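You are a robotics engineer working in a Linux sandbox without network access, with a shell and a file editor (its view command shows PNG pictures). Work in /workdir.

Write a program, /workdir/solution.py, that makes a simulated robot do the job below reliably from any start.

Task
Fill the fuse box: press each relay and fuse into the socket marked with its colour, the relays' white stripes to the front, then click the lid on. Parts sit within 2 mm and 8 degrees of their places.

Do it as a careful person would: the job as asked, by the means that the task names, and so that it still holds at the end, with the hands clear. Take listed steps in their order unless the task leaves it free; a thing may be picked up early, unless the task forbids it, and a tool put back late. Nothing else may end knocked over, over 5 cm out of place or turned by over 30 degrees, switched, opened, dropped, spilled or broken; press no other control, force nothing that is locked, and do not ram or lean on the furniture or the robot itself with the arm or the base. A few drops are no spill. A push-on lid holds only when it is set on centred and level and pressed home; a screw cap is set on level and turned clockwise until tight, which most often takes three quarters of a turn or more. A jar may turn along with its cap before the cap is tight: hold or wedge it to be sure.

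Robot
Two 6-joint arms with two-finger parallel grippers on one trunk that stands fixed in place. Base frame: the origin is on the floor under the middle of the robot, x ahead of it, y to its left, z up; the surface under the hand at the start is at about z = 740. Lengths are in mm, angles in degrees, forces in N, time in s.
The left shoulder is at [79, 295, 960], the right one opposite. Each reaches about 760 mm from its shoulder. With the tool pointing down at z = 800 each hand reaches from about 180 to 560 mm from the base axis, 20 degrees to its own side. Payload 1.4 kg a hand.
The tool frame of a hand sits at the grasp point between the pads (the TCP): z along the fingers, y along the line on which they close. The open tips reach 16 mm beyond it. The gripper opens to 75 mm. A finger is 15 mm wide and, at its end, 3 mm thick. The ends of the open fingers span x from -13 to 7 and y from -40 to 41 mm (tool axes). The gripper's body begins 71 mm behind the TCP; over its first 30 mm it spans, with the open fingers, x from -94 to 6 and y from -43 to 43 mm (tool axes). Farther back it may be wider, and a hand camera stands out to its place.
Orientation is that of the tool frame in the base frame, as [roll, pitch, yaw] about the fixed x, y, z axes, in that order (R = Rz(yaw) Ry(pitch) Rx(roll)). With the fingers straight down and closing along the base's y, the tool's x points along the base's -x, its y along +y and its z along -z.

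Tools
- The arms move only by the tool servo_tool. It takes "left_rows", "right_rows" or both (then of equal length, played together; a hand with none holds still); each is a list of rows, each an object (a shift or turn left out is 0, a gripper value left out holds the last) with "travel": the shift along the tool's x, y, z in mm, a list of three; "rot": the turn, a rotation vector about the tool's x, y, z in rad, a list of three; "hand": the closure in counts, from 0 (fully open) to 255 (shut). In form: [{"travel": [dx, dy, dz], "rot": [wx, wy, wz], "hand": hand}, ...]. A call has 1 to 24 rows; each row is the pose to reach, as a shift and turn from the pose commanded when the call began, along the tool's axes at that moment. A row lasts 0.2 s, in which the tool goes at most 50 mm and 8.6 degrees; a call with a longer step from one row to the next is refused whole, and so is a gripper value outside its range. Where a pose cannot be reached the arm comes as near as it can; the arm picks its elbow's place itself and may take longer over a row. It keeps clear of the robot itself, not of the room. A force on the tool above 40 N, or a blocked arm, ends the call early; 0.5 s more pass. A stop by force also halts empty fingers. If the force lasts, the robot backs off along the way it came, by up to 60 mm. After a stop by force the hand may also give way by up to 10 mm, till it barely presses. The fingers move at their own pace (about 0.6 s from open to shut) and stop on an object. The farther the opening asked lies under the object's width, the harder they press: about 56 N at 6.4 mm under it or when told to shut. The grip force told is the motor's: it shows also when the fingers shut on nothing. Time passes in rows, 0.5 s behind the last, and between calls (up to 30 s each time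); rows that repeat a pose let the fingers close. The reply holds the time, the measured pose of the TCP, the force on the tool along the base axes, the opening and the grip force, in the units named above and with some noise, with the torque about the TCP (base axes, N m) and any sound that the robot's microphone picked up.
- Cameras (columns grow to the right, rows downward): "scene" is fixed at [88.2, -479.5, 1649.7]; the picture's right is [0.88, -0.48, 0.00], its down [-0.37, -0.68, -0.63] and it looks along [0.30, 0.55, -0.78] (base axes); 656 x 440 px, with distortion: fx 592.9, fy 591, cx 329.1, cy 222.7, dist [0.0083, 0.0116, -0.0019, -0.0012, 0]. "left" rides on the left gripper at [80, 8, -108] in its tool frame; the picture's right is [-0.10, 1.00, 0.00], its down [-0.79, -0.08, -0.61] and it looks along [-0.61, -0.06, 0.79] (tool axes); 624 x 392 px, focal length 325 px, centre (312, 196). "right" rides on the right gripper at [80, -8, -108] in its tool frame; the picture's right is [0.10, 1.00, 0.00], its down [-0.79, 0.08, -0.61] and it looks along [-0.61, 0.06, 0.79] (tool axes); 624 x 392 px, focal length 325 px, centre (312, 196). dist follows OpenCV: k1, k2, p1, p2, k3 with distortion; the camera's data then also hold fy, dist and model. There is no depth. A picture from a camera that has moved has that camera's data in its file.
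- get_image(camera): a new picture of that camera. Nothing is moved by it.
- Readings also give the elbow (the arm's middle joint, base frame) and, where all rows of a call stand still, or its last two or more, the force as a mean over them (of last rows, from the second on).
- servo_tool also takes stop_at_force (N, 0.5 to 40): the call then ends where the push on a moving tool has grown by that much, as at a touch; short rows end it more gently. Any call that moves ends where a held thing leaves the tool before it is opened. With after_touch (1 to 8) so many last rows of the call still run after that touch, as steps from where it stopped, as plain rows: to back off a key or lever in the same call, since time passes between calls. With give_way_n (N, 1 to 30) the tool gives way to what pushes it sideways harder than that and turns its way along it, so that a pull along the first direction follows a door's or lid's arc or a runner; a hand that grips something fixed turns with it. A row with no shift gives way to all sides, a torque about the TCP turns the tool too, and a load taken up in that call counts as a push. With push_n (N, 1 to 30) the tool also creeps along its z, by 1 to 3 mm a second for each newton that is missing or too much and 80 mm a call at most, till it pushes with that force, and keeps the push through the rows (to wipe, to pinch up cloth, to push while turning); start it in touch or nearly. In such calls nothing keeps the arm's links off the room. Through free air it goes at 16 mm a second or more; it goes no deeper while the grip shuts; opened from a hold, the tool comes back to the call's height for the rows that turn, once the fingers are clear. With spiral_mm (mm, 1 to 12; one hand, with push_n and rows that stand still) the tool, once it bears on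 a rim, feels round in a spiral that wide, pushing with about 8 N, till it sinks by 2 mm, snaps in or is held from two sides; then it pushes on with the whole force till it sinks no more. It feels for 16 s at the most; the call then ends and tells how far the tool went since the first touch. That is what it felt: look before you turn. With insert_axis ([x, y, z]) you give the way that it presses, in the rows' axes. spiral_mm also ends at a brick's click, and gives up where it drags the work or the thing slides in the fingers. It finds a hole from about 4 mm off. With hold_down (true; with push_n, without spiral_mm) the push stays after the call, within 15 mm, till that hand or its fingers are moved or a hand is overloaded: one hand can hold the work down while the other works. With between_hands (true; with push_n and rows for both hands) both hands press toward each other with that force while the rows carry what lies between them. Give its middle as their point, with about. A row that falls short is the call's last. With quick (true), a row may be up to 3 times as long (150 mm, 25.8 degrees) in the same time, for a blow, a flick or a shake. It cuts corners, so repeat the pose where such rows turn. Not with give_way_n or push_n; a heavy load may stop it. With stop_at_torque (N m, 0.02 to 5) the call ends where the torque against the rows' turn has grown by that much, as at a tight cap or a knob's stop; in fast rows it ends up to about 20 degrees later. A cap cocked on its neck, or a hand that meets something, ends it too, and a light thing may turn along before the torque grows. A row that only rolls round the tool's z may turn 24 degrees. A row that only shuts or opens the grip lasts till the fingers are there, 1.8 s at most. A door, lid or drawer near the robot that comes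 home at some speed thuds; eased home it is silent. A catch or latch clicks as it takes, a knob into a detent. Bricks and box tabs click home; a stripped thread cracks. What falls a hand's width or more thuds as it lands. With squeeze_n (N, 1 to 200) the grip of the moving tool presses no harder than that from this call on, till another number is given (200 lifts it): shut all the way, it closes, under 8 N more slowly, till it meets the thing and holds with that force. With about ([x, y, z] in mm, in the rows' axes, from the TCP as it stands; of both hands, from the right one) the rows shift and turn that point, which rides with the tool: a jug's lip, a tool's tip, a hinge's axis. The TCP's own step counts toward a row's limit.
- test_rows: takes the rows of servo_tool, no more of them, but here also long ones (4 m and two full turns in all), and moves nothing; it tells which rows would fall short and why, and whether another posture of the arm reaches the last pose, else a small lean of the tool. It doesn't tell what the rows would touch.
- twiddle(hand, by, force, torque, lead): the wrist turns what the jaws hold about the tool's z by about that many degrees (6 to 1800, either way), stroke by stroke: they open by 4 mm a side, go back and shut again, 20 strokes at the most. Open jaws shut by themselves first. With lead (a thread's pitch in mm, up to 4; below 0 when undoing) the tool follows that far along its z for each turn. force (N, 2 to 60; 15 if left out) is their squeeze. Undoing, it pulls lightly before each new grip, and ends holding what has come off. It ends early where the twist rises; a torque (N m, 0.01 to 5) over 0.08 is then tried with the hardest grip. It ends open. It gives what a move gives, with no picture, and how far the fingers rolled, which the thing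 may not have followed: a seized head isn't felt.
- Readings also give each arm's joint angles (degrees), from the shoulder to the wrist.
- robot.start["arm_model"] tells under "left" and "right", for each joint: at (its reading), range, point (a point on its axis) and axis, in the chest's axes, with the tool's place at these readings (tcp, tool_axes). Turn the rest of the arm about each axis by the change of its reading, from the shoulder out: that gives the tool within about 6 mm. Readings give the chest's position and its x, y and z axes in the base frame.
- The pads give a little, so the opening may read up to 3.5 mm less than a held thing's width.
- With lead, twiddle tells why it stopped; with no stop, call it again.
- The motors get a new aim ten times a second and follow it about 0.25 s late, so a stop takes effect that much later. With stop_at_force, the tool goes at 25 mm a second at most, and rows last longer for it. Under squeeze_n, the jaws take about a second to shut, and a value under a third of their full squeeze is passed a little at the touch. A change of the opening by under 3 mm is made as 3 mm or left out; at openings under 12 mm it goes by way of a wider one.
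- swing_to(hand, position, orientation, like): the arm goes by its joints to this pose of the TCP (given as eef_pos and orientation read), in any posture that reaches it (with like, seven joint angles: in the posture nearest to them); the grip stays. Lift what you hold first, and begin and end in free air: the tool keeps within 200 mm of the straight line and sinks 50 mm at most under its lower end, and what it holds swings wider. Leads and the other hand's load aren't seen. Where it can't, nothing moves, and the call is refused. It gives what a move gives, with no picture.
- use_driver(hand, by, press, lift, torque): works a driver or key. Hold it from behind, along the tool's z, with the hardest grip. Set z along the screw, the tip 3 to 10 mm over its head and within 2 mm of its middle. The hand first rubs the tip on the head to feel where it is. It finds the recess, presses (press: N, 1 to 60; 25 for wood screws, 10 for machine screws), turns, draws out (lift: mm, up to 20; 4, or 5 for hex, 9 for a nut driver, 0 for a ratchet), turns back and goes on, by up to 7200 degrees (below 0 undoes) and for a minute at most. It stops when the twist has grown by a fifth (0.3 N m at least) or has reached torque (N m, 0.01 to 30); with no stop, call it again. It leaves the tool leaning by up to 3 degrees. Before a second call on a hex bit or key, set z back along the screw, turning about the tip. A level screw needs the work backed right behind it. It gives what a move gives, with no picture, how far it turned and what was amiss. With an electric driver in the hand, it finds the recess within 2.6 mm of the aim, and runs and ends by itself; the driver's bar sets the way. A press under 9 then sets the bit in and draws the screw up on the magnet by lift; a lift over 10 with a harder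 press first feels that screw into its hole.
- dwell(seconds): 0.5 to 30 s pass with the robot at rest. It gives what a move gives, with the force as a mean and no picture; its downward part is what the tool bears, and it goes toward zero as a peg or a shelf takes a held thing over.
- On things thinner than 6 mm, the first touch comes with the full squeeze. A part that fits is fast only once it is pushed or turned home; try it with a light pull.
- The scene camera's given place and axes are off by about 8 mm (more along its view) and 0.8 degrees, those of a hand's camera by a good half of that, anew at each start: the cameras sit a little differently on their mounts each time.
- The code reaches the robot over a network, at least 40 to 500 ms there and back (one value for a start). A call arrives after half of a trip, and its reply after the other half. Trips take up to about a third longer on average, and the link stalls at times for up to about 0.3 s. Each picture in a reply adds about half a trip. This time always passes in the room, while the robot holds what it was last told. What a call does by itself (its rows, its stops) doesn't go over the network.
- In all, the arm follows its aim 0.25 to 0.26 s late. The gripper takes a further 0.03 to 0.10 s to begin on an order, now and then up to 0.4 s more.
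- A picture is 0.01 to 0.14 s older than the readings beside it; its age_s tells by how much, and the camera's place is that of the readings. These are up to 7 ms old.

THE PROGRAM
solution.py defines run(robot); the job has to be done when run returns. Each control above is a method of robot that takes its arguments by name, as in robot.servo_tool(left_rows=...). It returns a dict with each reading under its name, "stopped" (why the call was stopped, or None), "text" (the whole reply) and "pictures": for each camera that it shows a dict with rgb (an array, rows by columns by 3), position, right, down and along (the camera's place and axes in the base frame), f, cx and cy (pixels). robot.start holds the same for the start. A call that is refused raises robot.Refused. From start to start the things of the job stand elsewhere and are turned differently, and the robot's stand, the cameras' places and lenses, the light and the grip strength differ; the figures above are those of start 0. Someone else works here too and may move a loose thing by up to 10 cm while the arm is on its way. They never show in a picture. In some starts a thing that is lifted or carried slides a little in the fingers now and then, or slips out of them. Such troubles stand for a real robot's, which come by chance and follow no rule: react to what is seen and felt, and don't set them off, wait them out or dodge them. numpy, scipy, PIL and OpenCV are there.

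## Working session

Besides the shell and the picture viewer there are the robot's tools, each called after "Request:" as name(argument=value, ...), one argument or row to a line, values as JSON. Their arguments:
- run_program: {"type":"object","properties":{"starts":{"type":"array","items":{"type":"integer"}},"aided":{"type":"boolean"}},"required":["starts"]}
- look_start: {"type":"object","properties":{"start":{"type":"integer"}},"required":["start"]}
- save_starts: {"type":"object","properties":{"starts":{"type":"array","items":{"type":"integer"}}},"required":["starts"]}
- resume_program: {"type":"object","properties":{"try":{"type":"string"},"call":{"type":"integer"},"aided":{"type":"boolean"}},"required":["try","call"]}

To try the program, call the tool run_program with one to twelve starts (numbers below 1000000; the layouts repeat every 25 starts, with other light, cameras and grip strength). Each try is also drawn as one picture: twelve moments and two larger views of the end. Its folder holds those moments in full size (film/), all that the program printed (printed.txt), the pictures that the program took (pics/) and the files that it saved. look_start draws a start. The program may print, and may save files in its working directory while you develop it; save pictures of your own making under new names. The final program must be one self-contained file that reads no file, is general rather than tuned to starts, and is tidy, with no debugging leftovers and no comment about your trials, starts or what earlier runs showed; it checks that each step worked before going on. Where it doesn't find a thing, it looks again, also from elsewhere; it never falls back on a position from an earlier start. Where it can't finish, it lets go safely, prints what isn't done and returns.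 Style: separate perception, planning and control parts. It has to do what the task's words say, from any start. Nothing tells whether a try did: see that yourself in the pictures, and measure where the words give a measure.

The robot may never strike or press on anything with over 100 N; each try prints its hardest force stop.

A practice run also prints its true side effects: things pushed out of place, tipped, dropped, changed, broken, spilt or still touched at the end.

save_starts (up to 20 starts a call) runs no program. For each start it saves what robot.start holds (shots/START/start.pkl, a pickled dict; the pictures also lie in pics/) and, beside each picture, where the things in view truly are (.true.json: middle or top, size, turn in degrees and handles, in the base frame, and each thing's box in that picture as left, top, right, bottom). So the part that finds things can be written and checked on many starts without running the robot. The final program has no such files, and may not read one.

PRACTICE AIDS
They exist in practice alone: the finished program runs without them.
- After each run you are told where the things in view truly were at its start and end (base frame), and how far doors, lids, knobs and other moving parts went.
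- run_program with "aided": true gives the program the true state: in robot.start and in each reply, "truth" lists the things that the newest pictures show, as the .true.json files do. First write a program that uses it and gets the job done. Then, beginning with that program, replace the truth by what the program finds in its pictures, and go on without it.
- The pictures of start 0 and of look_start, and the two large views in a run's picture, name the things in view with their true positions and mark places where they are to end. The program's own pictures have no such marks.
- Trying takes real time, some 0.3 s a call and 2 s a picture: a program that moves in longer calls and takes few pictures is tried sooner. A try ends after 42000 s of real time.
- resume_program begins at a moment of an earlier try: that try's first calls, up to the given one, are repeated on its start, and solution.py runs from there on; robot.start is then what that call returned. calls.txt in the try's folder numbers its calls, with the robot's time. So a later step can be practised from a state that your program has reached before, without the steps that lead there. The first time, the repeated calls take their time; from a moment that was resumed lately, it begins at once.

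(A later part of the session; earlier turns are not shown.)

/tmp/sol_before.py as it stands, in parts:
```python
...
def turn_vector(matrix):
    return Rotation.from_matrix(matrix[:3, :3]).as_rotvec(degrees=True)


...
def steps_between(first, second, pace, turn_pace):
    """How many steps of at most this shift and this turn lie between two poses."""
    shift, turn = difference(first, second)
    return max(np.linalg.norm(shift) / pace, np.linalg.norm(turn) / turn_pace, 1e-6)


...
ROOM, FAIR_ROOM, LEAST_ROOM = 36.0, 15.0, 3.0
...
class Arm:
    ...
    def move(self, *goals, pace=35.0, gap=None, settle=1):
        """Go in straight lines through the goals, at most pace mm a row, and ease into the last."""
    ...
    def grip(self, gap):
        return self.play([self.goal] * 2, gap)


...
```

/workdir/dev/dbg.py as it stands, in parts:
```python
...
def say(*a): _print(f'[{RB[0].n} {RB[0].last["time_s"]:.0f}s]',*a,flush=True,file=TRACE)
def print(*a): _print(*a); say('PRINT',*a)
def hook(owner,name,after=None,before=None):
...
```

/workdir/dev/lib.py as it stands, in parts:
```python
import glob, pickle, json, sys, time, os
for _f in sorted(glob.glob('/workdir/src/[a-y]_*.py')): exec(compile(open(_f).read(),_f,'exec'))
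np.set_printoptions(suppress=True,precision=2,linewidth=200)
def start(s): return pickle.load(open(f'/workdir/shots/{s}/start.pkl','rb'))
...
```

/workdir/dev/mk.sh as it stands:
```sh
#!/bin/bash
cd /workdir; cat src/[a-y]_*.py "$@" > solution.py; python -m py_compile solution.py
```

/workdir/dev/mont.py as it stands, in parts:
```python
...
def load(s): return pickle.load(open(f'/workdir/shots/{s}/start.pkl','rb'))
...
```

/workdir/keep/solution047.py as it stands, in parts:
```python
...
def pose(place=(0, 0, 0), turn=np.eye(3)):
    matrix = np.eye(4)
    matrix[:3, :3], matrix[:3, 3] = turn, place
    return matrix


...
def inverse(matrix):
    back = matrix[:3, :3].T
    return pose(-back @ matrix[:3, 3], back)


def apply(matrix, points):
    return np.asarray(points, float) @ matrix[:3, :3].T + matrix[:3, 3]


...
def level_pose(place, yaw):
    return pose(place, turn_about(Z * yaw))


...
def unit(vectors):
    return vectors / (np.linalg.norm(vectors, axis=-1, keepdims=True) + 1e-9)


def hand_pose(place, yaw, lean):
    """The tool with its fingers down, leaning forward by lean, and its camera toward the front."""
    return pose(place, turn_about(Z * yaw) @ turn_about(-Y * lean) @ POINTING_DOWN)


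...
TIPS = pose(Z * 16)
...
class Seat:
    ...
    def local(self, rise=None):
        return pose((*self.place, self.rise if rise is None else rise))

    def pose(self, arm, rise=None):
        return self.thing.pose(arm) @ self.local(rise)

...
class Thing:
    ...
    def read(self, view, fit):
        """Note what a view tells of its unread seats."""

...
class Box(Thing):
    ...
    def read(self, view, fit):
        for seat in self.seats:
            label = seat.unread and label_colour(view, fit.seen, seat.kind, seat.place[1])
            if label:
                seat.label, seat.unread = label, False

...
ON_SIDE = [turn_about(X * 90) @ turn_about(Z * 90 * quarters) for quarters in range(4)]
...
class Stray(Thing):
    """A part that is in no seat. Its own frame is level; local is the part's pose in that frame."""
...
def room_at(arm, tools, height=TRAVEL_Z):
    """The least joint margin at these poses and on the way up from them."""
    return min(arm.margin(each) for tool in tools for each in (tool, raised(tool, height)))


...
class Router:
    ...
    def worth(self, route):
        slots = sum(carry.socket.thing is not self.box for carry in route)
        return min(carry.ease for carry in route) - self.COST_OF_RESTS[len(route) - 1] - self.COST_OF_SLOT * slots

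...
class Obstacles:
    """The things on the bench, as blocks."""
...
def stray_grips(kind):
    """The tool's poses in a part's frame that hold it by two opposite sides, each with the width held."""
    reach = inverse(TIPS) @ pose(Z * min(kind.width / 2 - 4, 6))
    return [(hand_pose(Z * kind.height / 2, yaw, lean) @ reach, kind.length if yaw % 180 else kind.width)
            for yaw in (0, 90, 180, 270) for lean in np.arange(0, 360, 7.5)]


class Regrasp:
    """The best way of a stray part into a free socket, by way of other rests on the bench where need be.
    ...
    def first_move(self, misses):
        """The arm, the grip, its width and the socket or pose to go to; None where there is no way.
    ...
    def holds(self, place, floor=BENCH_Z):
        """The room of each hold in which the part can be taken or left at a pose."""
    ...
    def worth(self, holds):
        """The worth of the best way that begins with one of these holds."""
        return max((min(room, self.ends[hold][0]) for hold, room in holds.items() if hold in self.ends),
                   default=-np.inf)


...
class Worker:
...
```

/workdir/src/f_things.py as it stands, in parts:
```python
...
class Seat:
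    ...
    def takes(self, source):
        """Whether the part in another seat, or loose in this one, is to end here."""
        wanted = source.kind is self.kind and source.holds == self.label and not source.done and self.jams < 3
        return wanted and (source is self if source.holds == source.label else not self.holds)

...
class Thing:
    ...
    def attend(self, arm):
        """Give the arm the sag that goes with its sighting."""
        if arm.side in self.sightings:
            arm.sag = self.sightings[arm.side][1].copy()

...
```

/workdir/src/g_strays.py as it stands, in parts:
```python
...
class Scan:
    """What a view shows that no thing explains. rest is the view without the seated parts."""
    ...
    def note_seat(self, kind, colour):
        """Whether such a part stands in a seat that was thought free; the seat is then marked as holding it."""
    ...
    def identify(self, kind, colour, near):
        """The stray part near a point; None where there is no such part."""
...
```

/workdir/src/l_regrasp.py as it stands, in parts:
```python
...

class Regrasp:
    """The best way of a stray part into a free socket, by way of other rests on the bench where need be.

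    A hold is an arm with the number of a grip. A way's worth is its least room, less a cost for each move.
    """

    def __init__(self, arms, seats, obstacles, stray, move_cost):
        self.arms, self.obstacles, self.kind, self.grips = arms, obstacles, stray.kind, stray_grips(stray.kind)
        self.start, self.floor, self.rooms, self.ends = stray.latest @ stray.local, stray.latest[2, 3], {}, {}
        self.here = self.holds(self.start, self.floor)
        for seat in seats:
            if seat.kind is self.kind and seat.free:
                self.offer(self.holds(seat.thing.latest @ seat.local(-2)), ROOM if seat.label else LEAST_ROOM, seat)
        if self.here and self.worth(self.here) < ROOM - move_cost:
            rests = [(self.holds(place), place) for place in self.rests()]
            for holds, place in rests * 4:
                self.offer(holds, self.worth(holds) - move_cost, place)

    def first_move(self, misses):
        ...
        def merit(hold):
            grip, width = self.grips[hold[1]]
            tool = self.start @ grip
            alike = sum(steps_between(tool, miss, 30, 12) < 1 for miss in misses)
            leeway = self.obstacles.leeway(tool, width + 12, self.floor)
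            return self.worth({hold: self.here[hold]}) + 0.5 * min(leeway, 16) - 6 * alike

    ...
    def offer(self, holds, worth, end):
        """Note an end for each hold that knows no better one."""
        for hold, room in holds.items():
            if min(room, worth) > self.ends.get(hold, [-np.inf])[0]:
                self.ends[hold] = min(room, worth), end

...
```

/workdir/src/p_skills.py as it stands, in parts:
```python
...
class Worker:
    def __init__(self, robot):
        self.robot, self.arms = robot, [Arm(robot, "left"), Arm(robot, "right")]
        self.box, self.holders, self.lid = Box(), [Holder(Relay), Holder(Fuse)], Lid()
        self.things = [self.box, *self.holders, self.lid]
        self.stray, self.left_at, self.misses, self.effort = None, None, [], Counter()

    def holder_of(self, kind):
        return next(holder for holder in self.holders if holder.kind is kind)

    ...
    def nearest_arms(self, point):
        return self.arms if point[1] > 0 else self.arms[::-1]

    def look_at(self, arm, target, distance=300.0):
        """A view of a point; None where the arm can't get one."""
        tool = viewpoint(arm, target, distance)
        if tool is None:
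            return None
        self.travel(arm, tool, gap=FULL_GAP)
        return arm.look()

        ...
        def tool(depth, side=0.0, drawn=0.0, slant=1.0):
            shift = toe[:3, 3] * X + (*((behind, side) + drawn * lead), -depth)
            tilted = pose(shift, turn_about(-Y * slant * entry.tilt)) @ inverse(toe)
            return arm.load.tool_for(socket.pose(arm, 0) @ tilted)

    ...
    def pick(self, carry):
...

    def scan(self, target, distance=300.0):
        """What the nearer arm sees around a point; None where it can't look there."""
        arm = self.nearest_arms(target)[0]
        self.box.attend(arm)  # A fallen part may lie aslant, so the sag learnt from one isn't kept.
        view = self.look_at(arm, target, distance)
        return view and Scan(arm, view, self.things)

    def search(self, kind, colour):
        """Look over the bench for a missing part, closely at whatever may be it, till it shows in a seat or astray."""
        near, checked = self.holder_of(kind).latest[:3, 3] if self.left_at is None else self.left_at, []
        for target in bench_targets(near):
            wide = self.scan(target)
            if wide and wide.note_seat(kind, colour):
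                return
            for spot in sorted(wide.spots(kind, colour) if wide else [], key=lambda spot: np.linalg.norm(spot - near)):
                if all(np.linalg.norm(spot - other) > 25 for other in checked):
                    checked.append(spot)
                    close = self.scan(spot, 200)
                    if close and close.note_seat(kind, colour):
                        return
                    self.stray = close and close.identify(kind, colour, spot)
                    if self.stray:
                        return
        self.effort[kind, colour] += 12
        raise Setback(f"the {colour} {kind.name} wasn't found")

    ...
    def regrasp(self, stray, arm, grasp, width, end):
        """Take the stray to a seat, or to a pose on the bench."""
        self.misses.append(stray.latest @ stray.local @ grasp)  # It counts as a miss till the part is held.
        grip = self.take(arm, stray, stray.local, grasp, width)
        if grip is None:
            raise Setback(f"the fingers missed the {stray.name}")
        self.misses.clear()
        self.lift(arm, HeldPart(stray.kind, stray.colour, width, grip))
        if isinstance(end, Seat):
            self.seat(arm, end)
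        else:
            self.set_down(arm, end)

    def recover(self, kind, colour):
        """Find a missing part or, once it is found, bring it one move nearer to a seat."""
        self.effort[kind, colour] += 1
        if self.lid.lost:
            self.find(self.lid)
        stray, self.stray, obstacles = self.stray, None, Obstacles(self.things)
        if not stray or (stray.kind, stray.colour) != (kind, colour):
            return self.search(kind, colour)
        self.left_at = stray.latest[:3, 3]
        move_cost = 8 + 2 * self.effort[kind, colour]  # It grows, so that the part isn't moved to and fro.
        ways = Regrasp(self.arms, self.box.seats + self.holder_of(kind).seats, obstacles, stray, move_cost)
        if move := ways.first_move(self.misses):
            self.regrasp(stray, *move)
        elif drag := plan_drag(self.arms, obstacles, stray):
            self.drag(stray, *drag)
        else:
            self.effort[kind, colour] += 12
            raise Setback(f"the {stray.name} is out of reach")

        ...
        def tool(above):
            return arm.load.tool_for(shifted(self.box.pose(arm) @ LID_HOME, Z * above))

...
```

View /workdir/view/a.png

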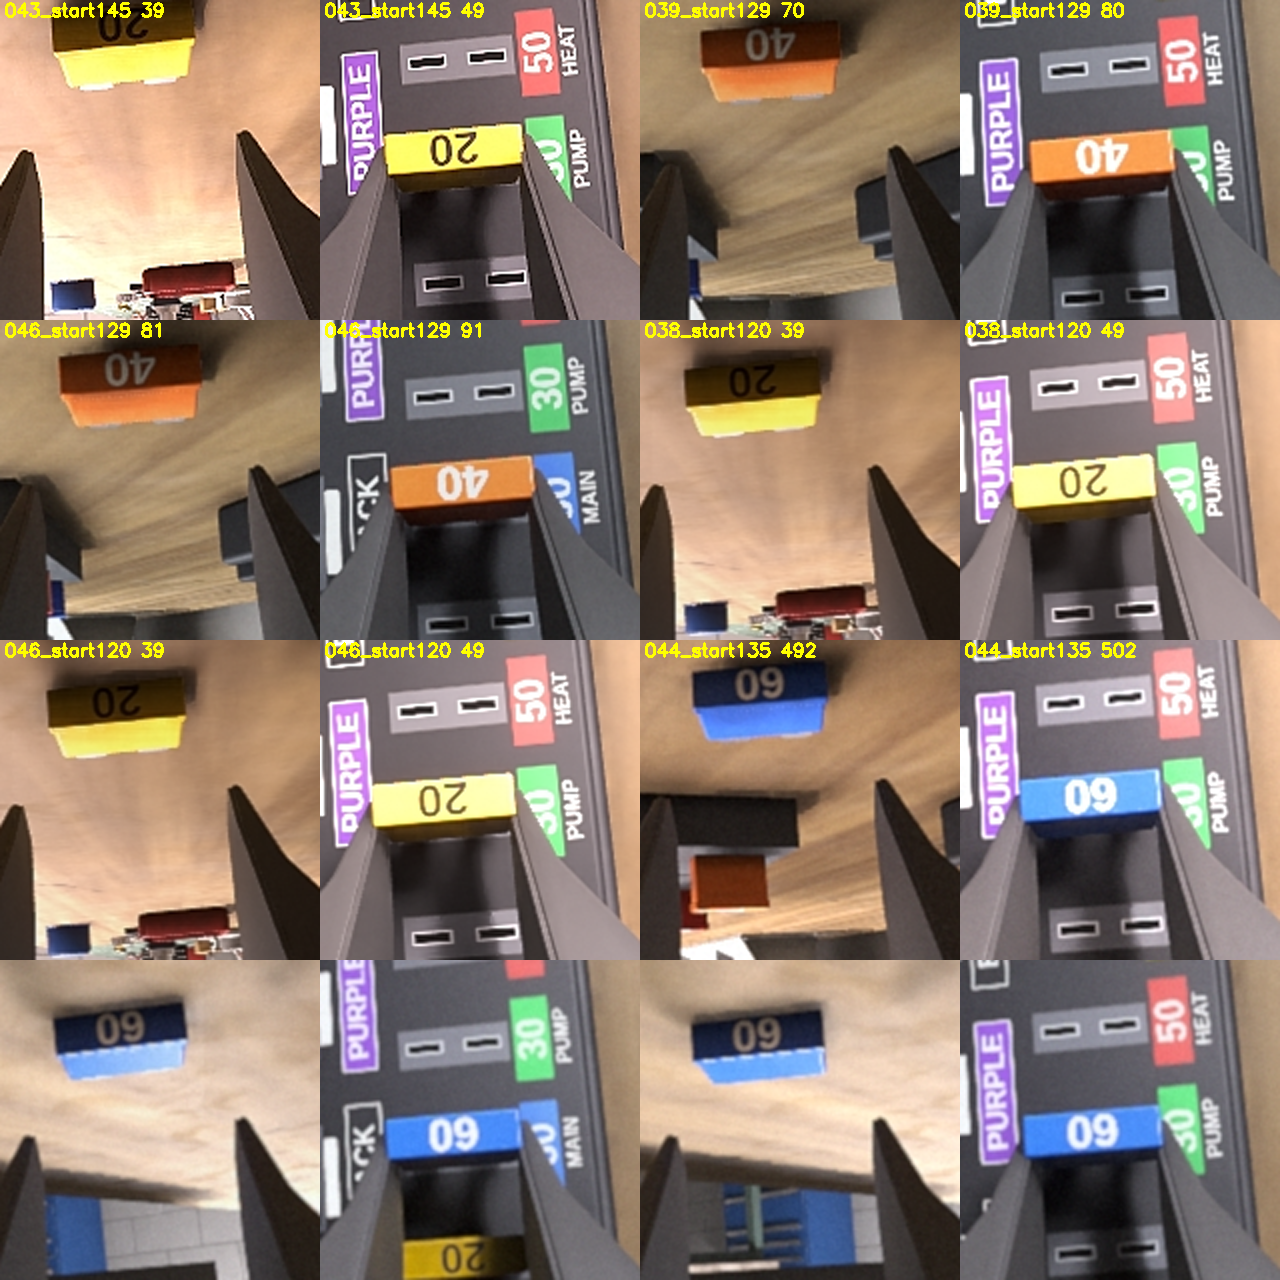

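```bash
cd /workdir && cat > dev/t125.py <<'E'
"""simulate the regrasp flow offline: t125.py SRC"""
import sys,pickle,numpy as np,time
np.set_printoptions(suppress=True,precision=1,linewidth=200)
exec(open(sys.argv[1]).read())
S=pickle.load(open('/workdir/shots/152/start.pkl','rb'))
class R: start=S
w=Worker(R)
lab='grey black purple black grey orange yellow blue green red yellow orange green'.split()
for s,l in zip(w.box.seats,lab): s.label=l; s.unread=False
for s in w.box.seats[:7]: s.holds=s.label; s.fast=True
w.box.latest=pose((521,70,776)); w.holders[0].latest=level_pose((376,364,760),-12); w.holders[1].latest=level_pose((422,-176,760),-14); w.lid.latest=level_pose((620,403,785),-7)
for s in w.holders[0].seats: s.holds=None
for s,h in zip(w.holders[1].seats,[None,'yellow','green','green','orange',None,'red',None]): s.holds=h
for s in w.box.seats[7:9]: s.jams=1
def desc(t):
    f=np.cross(t[:3,1],Z); return 'yaw %.0f lean %.0f'%(np.degrees(np.arctan2(f[1],f[0])),np.degrees(np.arcsin(t[:3,2]@unit(f))))
ob=Obstacles(w.things)
for seat in w.box.seats+w.holders[1].seats:
    if seat.kind is Fuse and not seat.holds:
        st=Stray(Fuse,'blue',ON_SIDE[0],level_pose((347,33,740),0))
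        r=Regrasp.__new__(Regrasp); r.arms,r.obstacles,r.kind,r.grips,r.rooms=w.arms,ob,Fuse,stray_grips(Fuse),{}
        H=r.holds(seat.thing.latest@seat.local(-2))
        print(seat,[(h[0].side,desc(seat.thing.latest@r.grips[h[1]][0]),round(v,1)) for h,v in H.items() if r.grips[h[1]][1]==30 and abs(r.grips[h[1]][0][2,2])<0.72])
rng=np.random.default_rng(0)
place=level_pose((347,33,740),0); turn=ON_SIDE[0]
for k in range(6):
    st=Stray(Fuse,'blue',turn,place); t=time.time()
    r=Regrasp(w.arms,w.box.seats+w.holders[1].seats,ob,st,20+4*k); m=r.first_move([])
    print(k,place[:3,3],'pins',-(place@st.local)[:3,2],m and (m[0].side,desc(r.start@m[1]),str(m[3]) if isinstance(m[3],Seat) else (m[3][:3,3],-m[3][:3,2],desc(m[3]@m[1]))),'%.1f'%r.worth(r.here),'%.0fs'%(time.time()-t))
    if not m or isinstance(m[3],Seat): break
    e=m[3]; pins=-e[:3,2]; mid=apply(e,Z*11)
    y0=np.degrees(np.arctan2(*(-st.local[:2,2])[::-1]))
    place=level_pose((*(mid[:2]+rng.normal(0,5,2)),742),np.degrees(np.arctan2(pins[1],pins[0]))-y0+rng.normal(0,2))
E
python dev/t125.py keep/solution047.py
```

```text
fuse place 3 of the fuse box [('right', 'yaw 90 lean 45', np.float64(44.6)), ('left', 'yaw 90 lean -45', np.float64(23.5)), ('left', 'yaw -90 lean 45', np.float64(43.2))]
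fuse place 4 of the fuse box [('right', 'yaw 90 lean 45', np.float64(50.9)), ('left', 'yaw 90 lean -45', np.float64(18.0)), ('left', 'yaw -90 lean 45', np.float64(45.0))]
fuse place 5 of the fuse box [('right', 'yaw 90 lean 45', np.float64(50.5)), ('left', 'yaw -90 lean 45', np.float64(46.0))]
fuse place 6 of the fuse box [('right', 'yaw 90 lean 45', np.float64(49.2))]
fuse place 7 of the fuse box [('right', 'yaw 90 lean 45', np.float64(47.9)), ('right', 'yaw -90 lean -45', np.float64(4.6))]
fuse place 8 of the fuse box [('right', 'yaw 90 lean 45', np.float64(46.7)), ('left', 'yaw -90 lean 45', np.float64(49.7)), ('right', 'yaw -90 lean -45', np.float64(9.5))]
fuse place 1 of the fuse holder [('left', 'yaw -104 lean 45', np.float64(48.3))]
fuse place 6 of the fuse holder [('right', 'yaw 76 lean 45', np.float64(46.7)), ('right', 'yaw -104 lean -45', np.float64(12.0))]
fuse place 8 of the fuse holder [('right', 'yaw 76 lean 45', np.float64(37.5)), ('right', 'yaw -104 lean -45', np.float64(32.8))]
0 [347.  33. 740.] pins [-0.  1. -0.] None -inf 9s
```

```bash
cd /workdir && sed -i 's/^place=level_pose((347,33,740),0)/place=level_pose((347,33,740),180)/' dev/t125.py && python dev/t125.py keep/solution047.py | tail -6; cat > dev/t126.py <<'E'
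"""map of end-grip pickups at lean 45 on the bench"""
import sys,pickle,numpy as np,time
np.set_printoptions(suppress=True,precision=1,linewidth=200)
exec(open(sys.argv[1]).read())
S=pickle.load(open('/workdir/shots/152/start.pkl','rb'))
class R: start=S
w=Worker(R); a=w.arms[0]
print(a.linkage.limits.T)
for lean in (45,37.5,-45):
  for yaw in (-30,-60,-90,-120,-150):
    print('lean',lean,'yaw',yaw)
    for x in (330,380,430):
        print('  x',x,[int(room_at(a,[hand_pose((x,y,748),yaw,lean)@inverse(TIPS)])) for y in (-100,-50,0,50,100,150,200,250,300)])
E
python dev/t126.py keep/solution047.py
```

```text
fuse place 7 of the fuse box [('right', 'yaw 90 lean 45', np.float64(47.9)), ('right', 'yaw -90 lean -45', np.float64(4.6))]
fuse place 8 of the fuse box [('right', 'yaw 90 lean 45', np.float64(46.7)), ('left', 'yaw -90 lean 45', np.float64(49.7)), ('right', 'yaw -90 lean -45', np.float64(9.5))]
fuse place 1 of the fuse holder [('left', 'yaw -104 lean 45', np.float64(48.3))]
fuse place 6 of the fuse holder [('right', 'yaw 76 lean 45', np.float64(46.7)), ('right', 'yaw -104 lean -45', np.float64(12.0))]
fuse place 8 of the fuse holder [('right', 'yaw 76 lean 45', np.float64(37.5)), ('right', 'yaw -104 lean -45', np.float64(32.8))]
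0 [347.  33. 740.] pins [-0. -1. -0.] None -inf 10s
[[-148.  -88.    2.  -88.    2. -118.]
 [ 173.  118.  175.   88.  178.  118.]]
lean 45 yaw -30
  x 330 [14, 15, 16, 17, 18, 11, 7, 6, 9]
  x 380 [65, 55, 44, 35, 28, 22, 19, 18, 20]
  x 430 [65, 64, 54, 45, 38, 33, 31, 30, 32]
lean 45 yaw -60
  x 330 [55, 44, 35, 27, 21, 18, 18, 21, 27]
  x 380 [64, 54, 45, 38, 33, 30, 30, 32, 38]
  x 430 [67, 64, 56, 50, 45, 42, 42, 45, 45]
lean 45 yaw -90
  x 330 [59, 53, 46, 40, 37, 36, 28, 13, 0]
  x 380 [57, 54, 51, 48, 45, 40, 28, 16, 4]
  x 430 [54, 52, 49, 47, 45, 39, 28, 17, 7]
lean 45 yaw -120
  x 330 [44, 41, 33, 24, 13, 2, -8, -17, -26]
  x 380 [35, 35, 28, 19, 10, 0, -8, -17, -24]
  x 430 [17, 21, 21, 16, 7, 0, -8, -16, -23]
lean 45 yaw -150
  x 330 [-5, 1, -5, -11, -18, -25, -32, -39, -45]
  x 380 [-90, -90, -10, -15, -21, -27, -33, -39, -45]
  x 430 [-90, -90, -90, -90, -23, -29, -34, -39, -44]
lean 37.5 yaw -30
  x 330 [28, 29, 30, 31, 25, 18, 14, 13, 14]
  x 380 [64, 63, 52, 43, 35, 29, 25, 24, 26]
  x 430 [65, 72, 62, 53, 46, 41, 38, 37, 38]
lean 37.5 yaw -60
  x 330 [63, 52, 42, 34, 28, 24, 22, 24, 28]
  x 380 [66, 62, 52, 45, 39, 35, 34, 36, 39]
  x 430 [67, 73, 64, 57, 51, 48, 47, 48, 51]
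lean 37.5 yaw -90
  x 330 [65, 60, 51, 44, 40, 37, 34, 21, 8]
  x 380 [62, 60, 58, 55, 53, 44, 33, 22, 11]
  x 430 [53, 56, 56, 54, 50, 42, 32, 22, 13]
lean 37.5 yaw -120
  x 330 [42, 43, 37, 29, 19, 9, 0, -11, -20]
  x 380 [31, 33, 31, 24, 16, 7, -1, -10, -19]
  x 430 [12, 21, 22, 20, 13, 5, -2, -10, -17]
lean 37.5 yaw -150
  x 330 [2, 6, 0, -5, -12, -20, -27, -35, -42]
  x 380 [-90, -7, -3, -9, -15, -22, -29, -35, -42]
  x 430 [-90, -90, -90, -13, -18, -24, -30, -36, -41]
lean -45 yaw -30
  x 330 [-90, -90, -90, -90, -90, -21, -13, -8, -4]
  x 380 [-90, -90, -90, -90, -90, -90, -90, -24, -17]
  x 430 [-90, -90, -90, -90, -90, -90, -90, -90, -90]
lean -45 yaw -60
  x 330 [-90, -90, -90, -90, -90, -13, -4, 2, 8]
  x 380 [-90, -90, -90, -90, -90, -90, -15, -6, 1]
  x 430 [-90, -90, -90, -90, -90, -90, -90, -24, -11]
lean -45 yaw -90
  x 330 [-90, -90, -90, -90, -7, 3, 12, 20, 29]
  x 380 [-90, -90, -90, -90, -16, -1, 8, 17, 26]
  x 430 [-90, -90, -90, -90, -90, -11, 2, 12, 22]
lean -45 yaw -120
  x 330 [-90, -90, -6, 8, 18, 28, 37, 43, 32]
  x 380 [-90, -90, -23, 6, 19, 29, 39, 39, 28]
  x 430 [-90, -90, -90, 3, 18, 29, 40, 32, 21]
lean -45 yaw -150
  x 330 [0, 0, 0, 1, 1, 2, 3, 4, -9]
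  x 380 [-13, 27, 34, 29, 23, 16, 7, -4, -17]
  x 430 [-90, 29, 26, 20, 14, 7, -1, -11, -22]
```

```bash
cd /workdir && cat dev/ed.py && python - <<'E'
exec(open('dev/ed.py').read())
E
python - <<'E'
import re
def sub(f,a,b):
    p='/workdir/src/'+f; s=open(p).read(); assert s.count(a)==1,(f,a,s.count(a)); open(p,'w').write(s.replace(a,b))
sub('p_skills.py','''    def scan(self, target, distance=300.0):
        """What the nearer arm sees around a point; None where it can't look there."""
        arm = self.nearest_arms(target)[0]
        self.box.attend(arm)  # A fallen part may lie aslant, so the sag learnt from one isn't kept.
        view = self.look_at(arm, target, distance)
        return view and Scan(arm, view, self.things)
''','''    def scans(self, target, distance=300.0):
        """What each arm that can look there sees around a point, the nearer one first. Glare may blind one of them."""
        for arm in self.nearest_arms(target):
            self.box.attend(arm)  # A fallen part may lie aslant, so the sag learnt from one isn't kept.
            if view := self.look_at(arm, target, distance):
                yield Scan(arm, view, self.things)
''')
sub('p_skills.py','''            wide = self.scan(target)
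''','''            wide = next(self.scans(target), None)
''')
sub('p_skills.py','''                    close = self.scan(spot, 200)
                    if close and close.note_seat(kind, colour):
                        return
                    self.stray = close and close.identify(kind, colour, spot)
                    if self.stray:
                        return
''','''                    if any(self.spot_part(close, kind, colour, spot) for close in self.scans(spot, 200)):
                        return
''')
sub('p_skills.py','''    def search(self, kind, colour):
''','''    def spot_part(self, scan, kind, colour, near):
        """Whether a scan shows such a part in a seat or astray near a point; that is then noted."""
        if scan.note_seat(kind, colour):
            return True
        self.stray = scan.identify(kind, colour, near)
        return self.stray is not None

    def search(self, kind, colour):
''')
sub('f_things.py','''self.jams < 3''','''self.jams < 4''')
sub('l_regrasp.py','''    A hold is an arm with the number of a grip. A way's worth is its least room, less a cost for each move.
    """

    def __init__(self, arms, seats, obstacles, stray, move_cost):
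''','''    A hold is an arm with the number of a grip. A way's worth is its least room, less a cost for each move.
    Sockets at which a part has jammed count less, and so do rests like those in which it has lain before.
    """

    def __init__(self, arms, seats, obstacles, stray, move_cost, lain):
''')
sub('l_regrasp.py','''            if seat.kind is self.kind and seat.free:
                self.offer(self.holds(seat.thing.latest @ seat.local(-2)), ROOM if seat.label else LEAST_ROOM, seat)
''','''            if seat.kind is self.kind and not seat.holds and seat.jams < 3:
                worth = ROOM / (1 + 2 * seat.jams) if seat.label else LEAST_ROOM - seat.jams
                self.offer(self.holds(seat.thing.latest @ seat.local(-2)), worth, seat)
''')
sub('l_regrasp.py','''                self.offer(holds, self.worth(holds) - move_cost, place)
''','''                self.offer(holds, self.worth(holds) - move_cost - 3 * count_alike(place, lain), place)
''')
sub('l_regrasp.py','''            alike = sum(steps_between(tool, miss, 30, 12) < 1 for miss in misses)
''','')
sub('l_regrasp.py','''0.5 * min(leeway, 16) - 6 * alike''','''0.5 * min(leeway, 16) - 6 * count_alike(tool, misses)''')
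sub('l_regrasp.py','''class Regrasp:
''','''def count_alike(place, others):
    return sum(steps_between(place, other, 30, 12) < 1 for other in others)


class Regrasp:
''')
sub('p_skills.py','''        ways = Regrasp(self.arms, self.box.seats + self.holder_of(kind).seats, obstacles, stray, move_cost)
''','''        self.lain.append(stray.latest @ stray.local)
        ways = Regrasp(self.arms, self.box.seats + self.holder_of(kind).seats, obstacles, stray, move_cost, self.lain)
''')
sub('p_skills.py','''        self.stray, self.left_at, self.misses, self.effort = None, None, [], Counter()
''','''        self.stray, self.left_at, self.misses, self.lain, self.effort = None, None, [], [], Counter()
''')
sub('p_skills.py','''        if isinstance(end, Seat):
            self.seat(arm, end)
''','''        if isinstance(end, Seat):
            self.seat(arm, end)
            self.lain.clear()
''')
E
cat > dev/z_lay.py <<'E'

# experiment: lay fuses down on purpose and log the true pose of the held one
import random
LAY=dict(left=3,chance=0.45,rng=None,done=set())
_carry=Worker.carry
def carry(w,c):
    if LAY['rng'] is None: LAY['rng']=random.Random(int(w.robot.start['left_eef_pos'][0]*10)+LAY.get('seed',0))
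    s=c.source
    if s.kind is Fuse and s.thing is not w.box and LAY['left']>0 and s.holds not in LAY['done'] and (s.holds=='blue' or LAY['rng'].random()<LAY['chance']):
        LAY['left']-=1; LAY['done'].add(s.holds); say('LAY',s.holds); w.pick(c)
    else: _carry(w,c)
Worker.carry=carry
def _near(name,p):
    c=[t for t in RB[0].truth or [] if t['name']==name]
    t=min(c,key=lambda t:np.linalg.norm(np.array(t['centre'])-p),default=None)
    return t and (t['centre'],t['yaw'],t['tilt'])
def _sight2(f,t,arm,view,**k):
    if f and isinstance(t,Stray): say('   truth stray',_near(t.name,t.latest[:3,3]),'believed',apply(t.latest@t.local,Z*5))
    if f and isinstance(arm.load,HeldPart) and not arm.load.tracked:
        P=inverse(f.seen)@inverse(arm.mount)@arm.load.grip
        box=[x['centre'] for x in RB[0].truth or [] if x['name']=='fuse box']
        say('   truth held',_near(arm.load.name,arm.tool[:3,3]),'believed',apply(P,Z*5),turn_vector(P),box)
hook(Thing,'sight',_sight2)
def _held2(P,w,arm,t):
    if P is not None and isinstance(arm.load,HeldPart) and not arm.load.tracked:
        say('   truth in',_near(arm.load.name,arm.tool[:3,3]),'believed',apply(P,Z*5),turn_vector(P))
hook(Worker,'held_in',_held2)
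E
dev/mk.sh dev/dbg.py dev/z_lay.py; awk 'length>120' src/*.py; python - <<'E'
import pickle
L=pickle.load(open('/workdir/runs/050_start154/log.pkl','rb'))
e=[e for e in L if e['name']=='get_image'][10]; print(e['r']['truth'][:3])
E
```

```text
def sub(p,*pairs):
    p='/workdir/'+p; s=open(p).read()
    for a,b in pairs:
        assert s.count(a)==1,(p,a,s.count(a)); s=s.replace(a,b)
    open(p,'w').write(s)
def cut(p,a,b,new):
    p='/workdir/'+p; s=open(p).read(); assert s.count(a)==1,(a,s.count(a)); i=s.index(a); j=s.index(b,i) if b else len(s)
    open(p,'w').write(s[:i]+new+s[j:])
[{'name': 'grey relay', 'centre': [316.0, 321.0, 767.0], 'size': [28.0, 28.0, 38.0], 'yaw': -73.0, 'tilt': 0, 'foot_top_z': [748.0, 786.0]}, {'name': 'black relay', 'centre': [334.0, 265.0, 767.0], 'size': [28.0, 28.0, 38.0], 'yaw': -73.0, 'tilt': 0, 'foot_top_z': [748.0, 786.0]}, {'name': 'purple relay', 'centre': [363.0, 366.0, 767.0], 'size': [28.0, 28.0, 38.0], 'yaw': -73.0, 'tilt': 0, 'foot_top_z': [748.0, 786.0]}]
```

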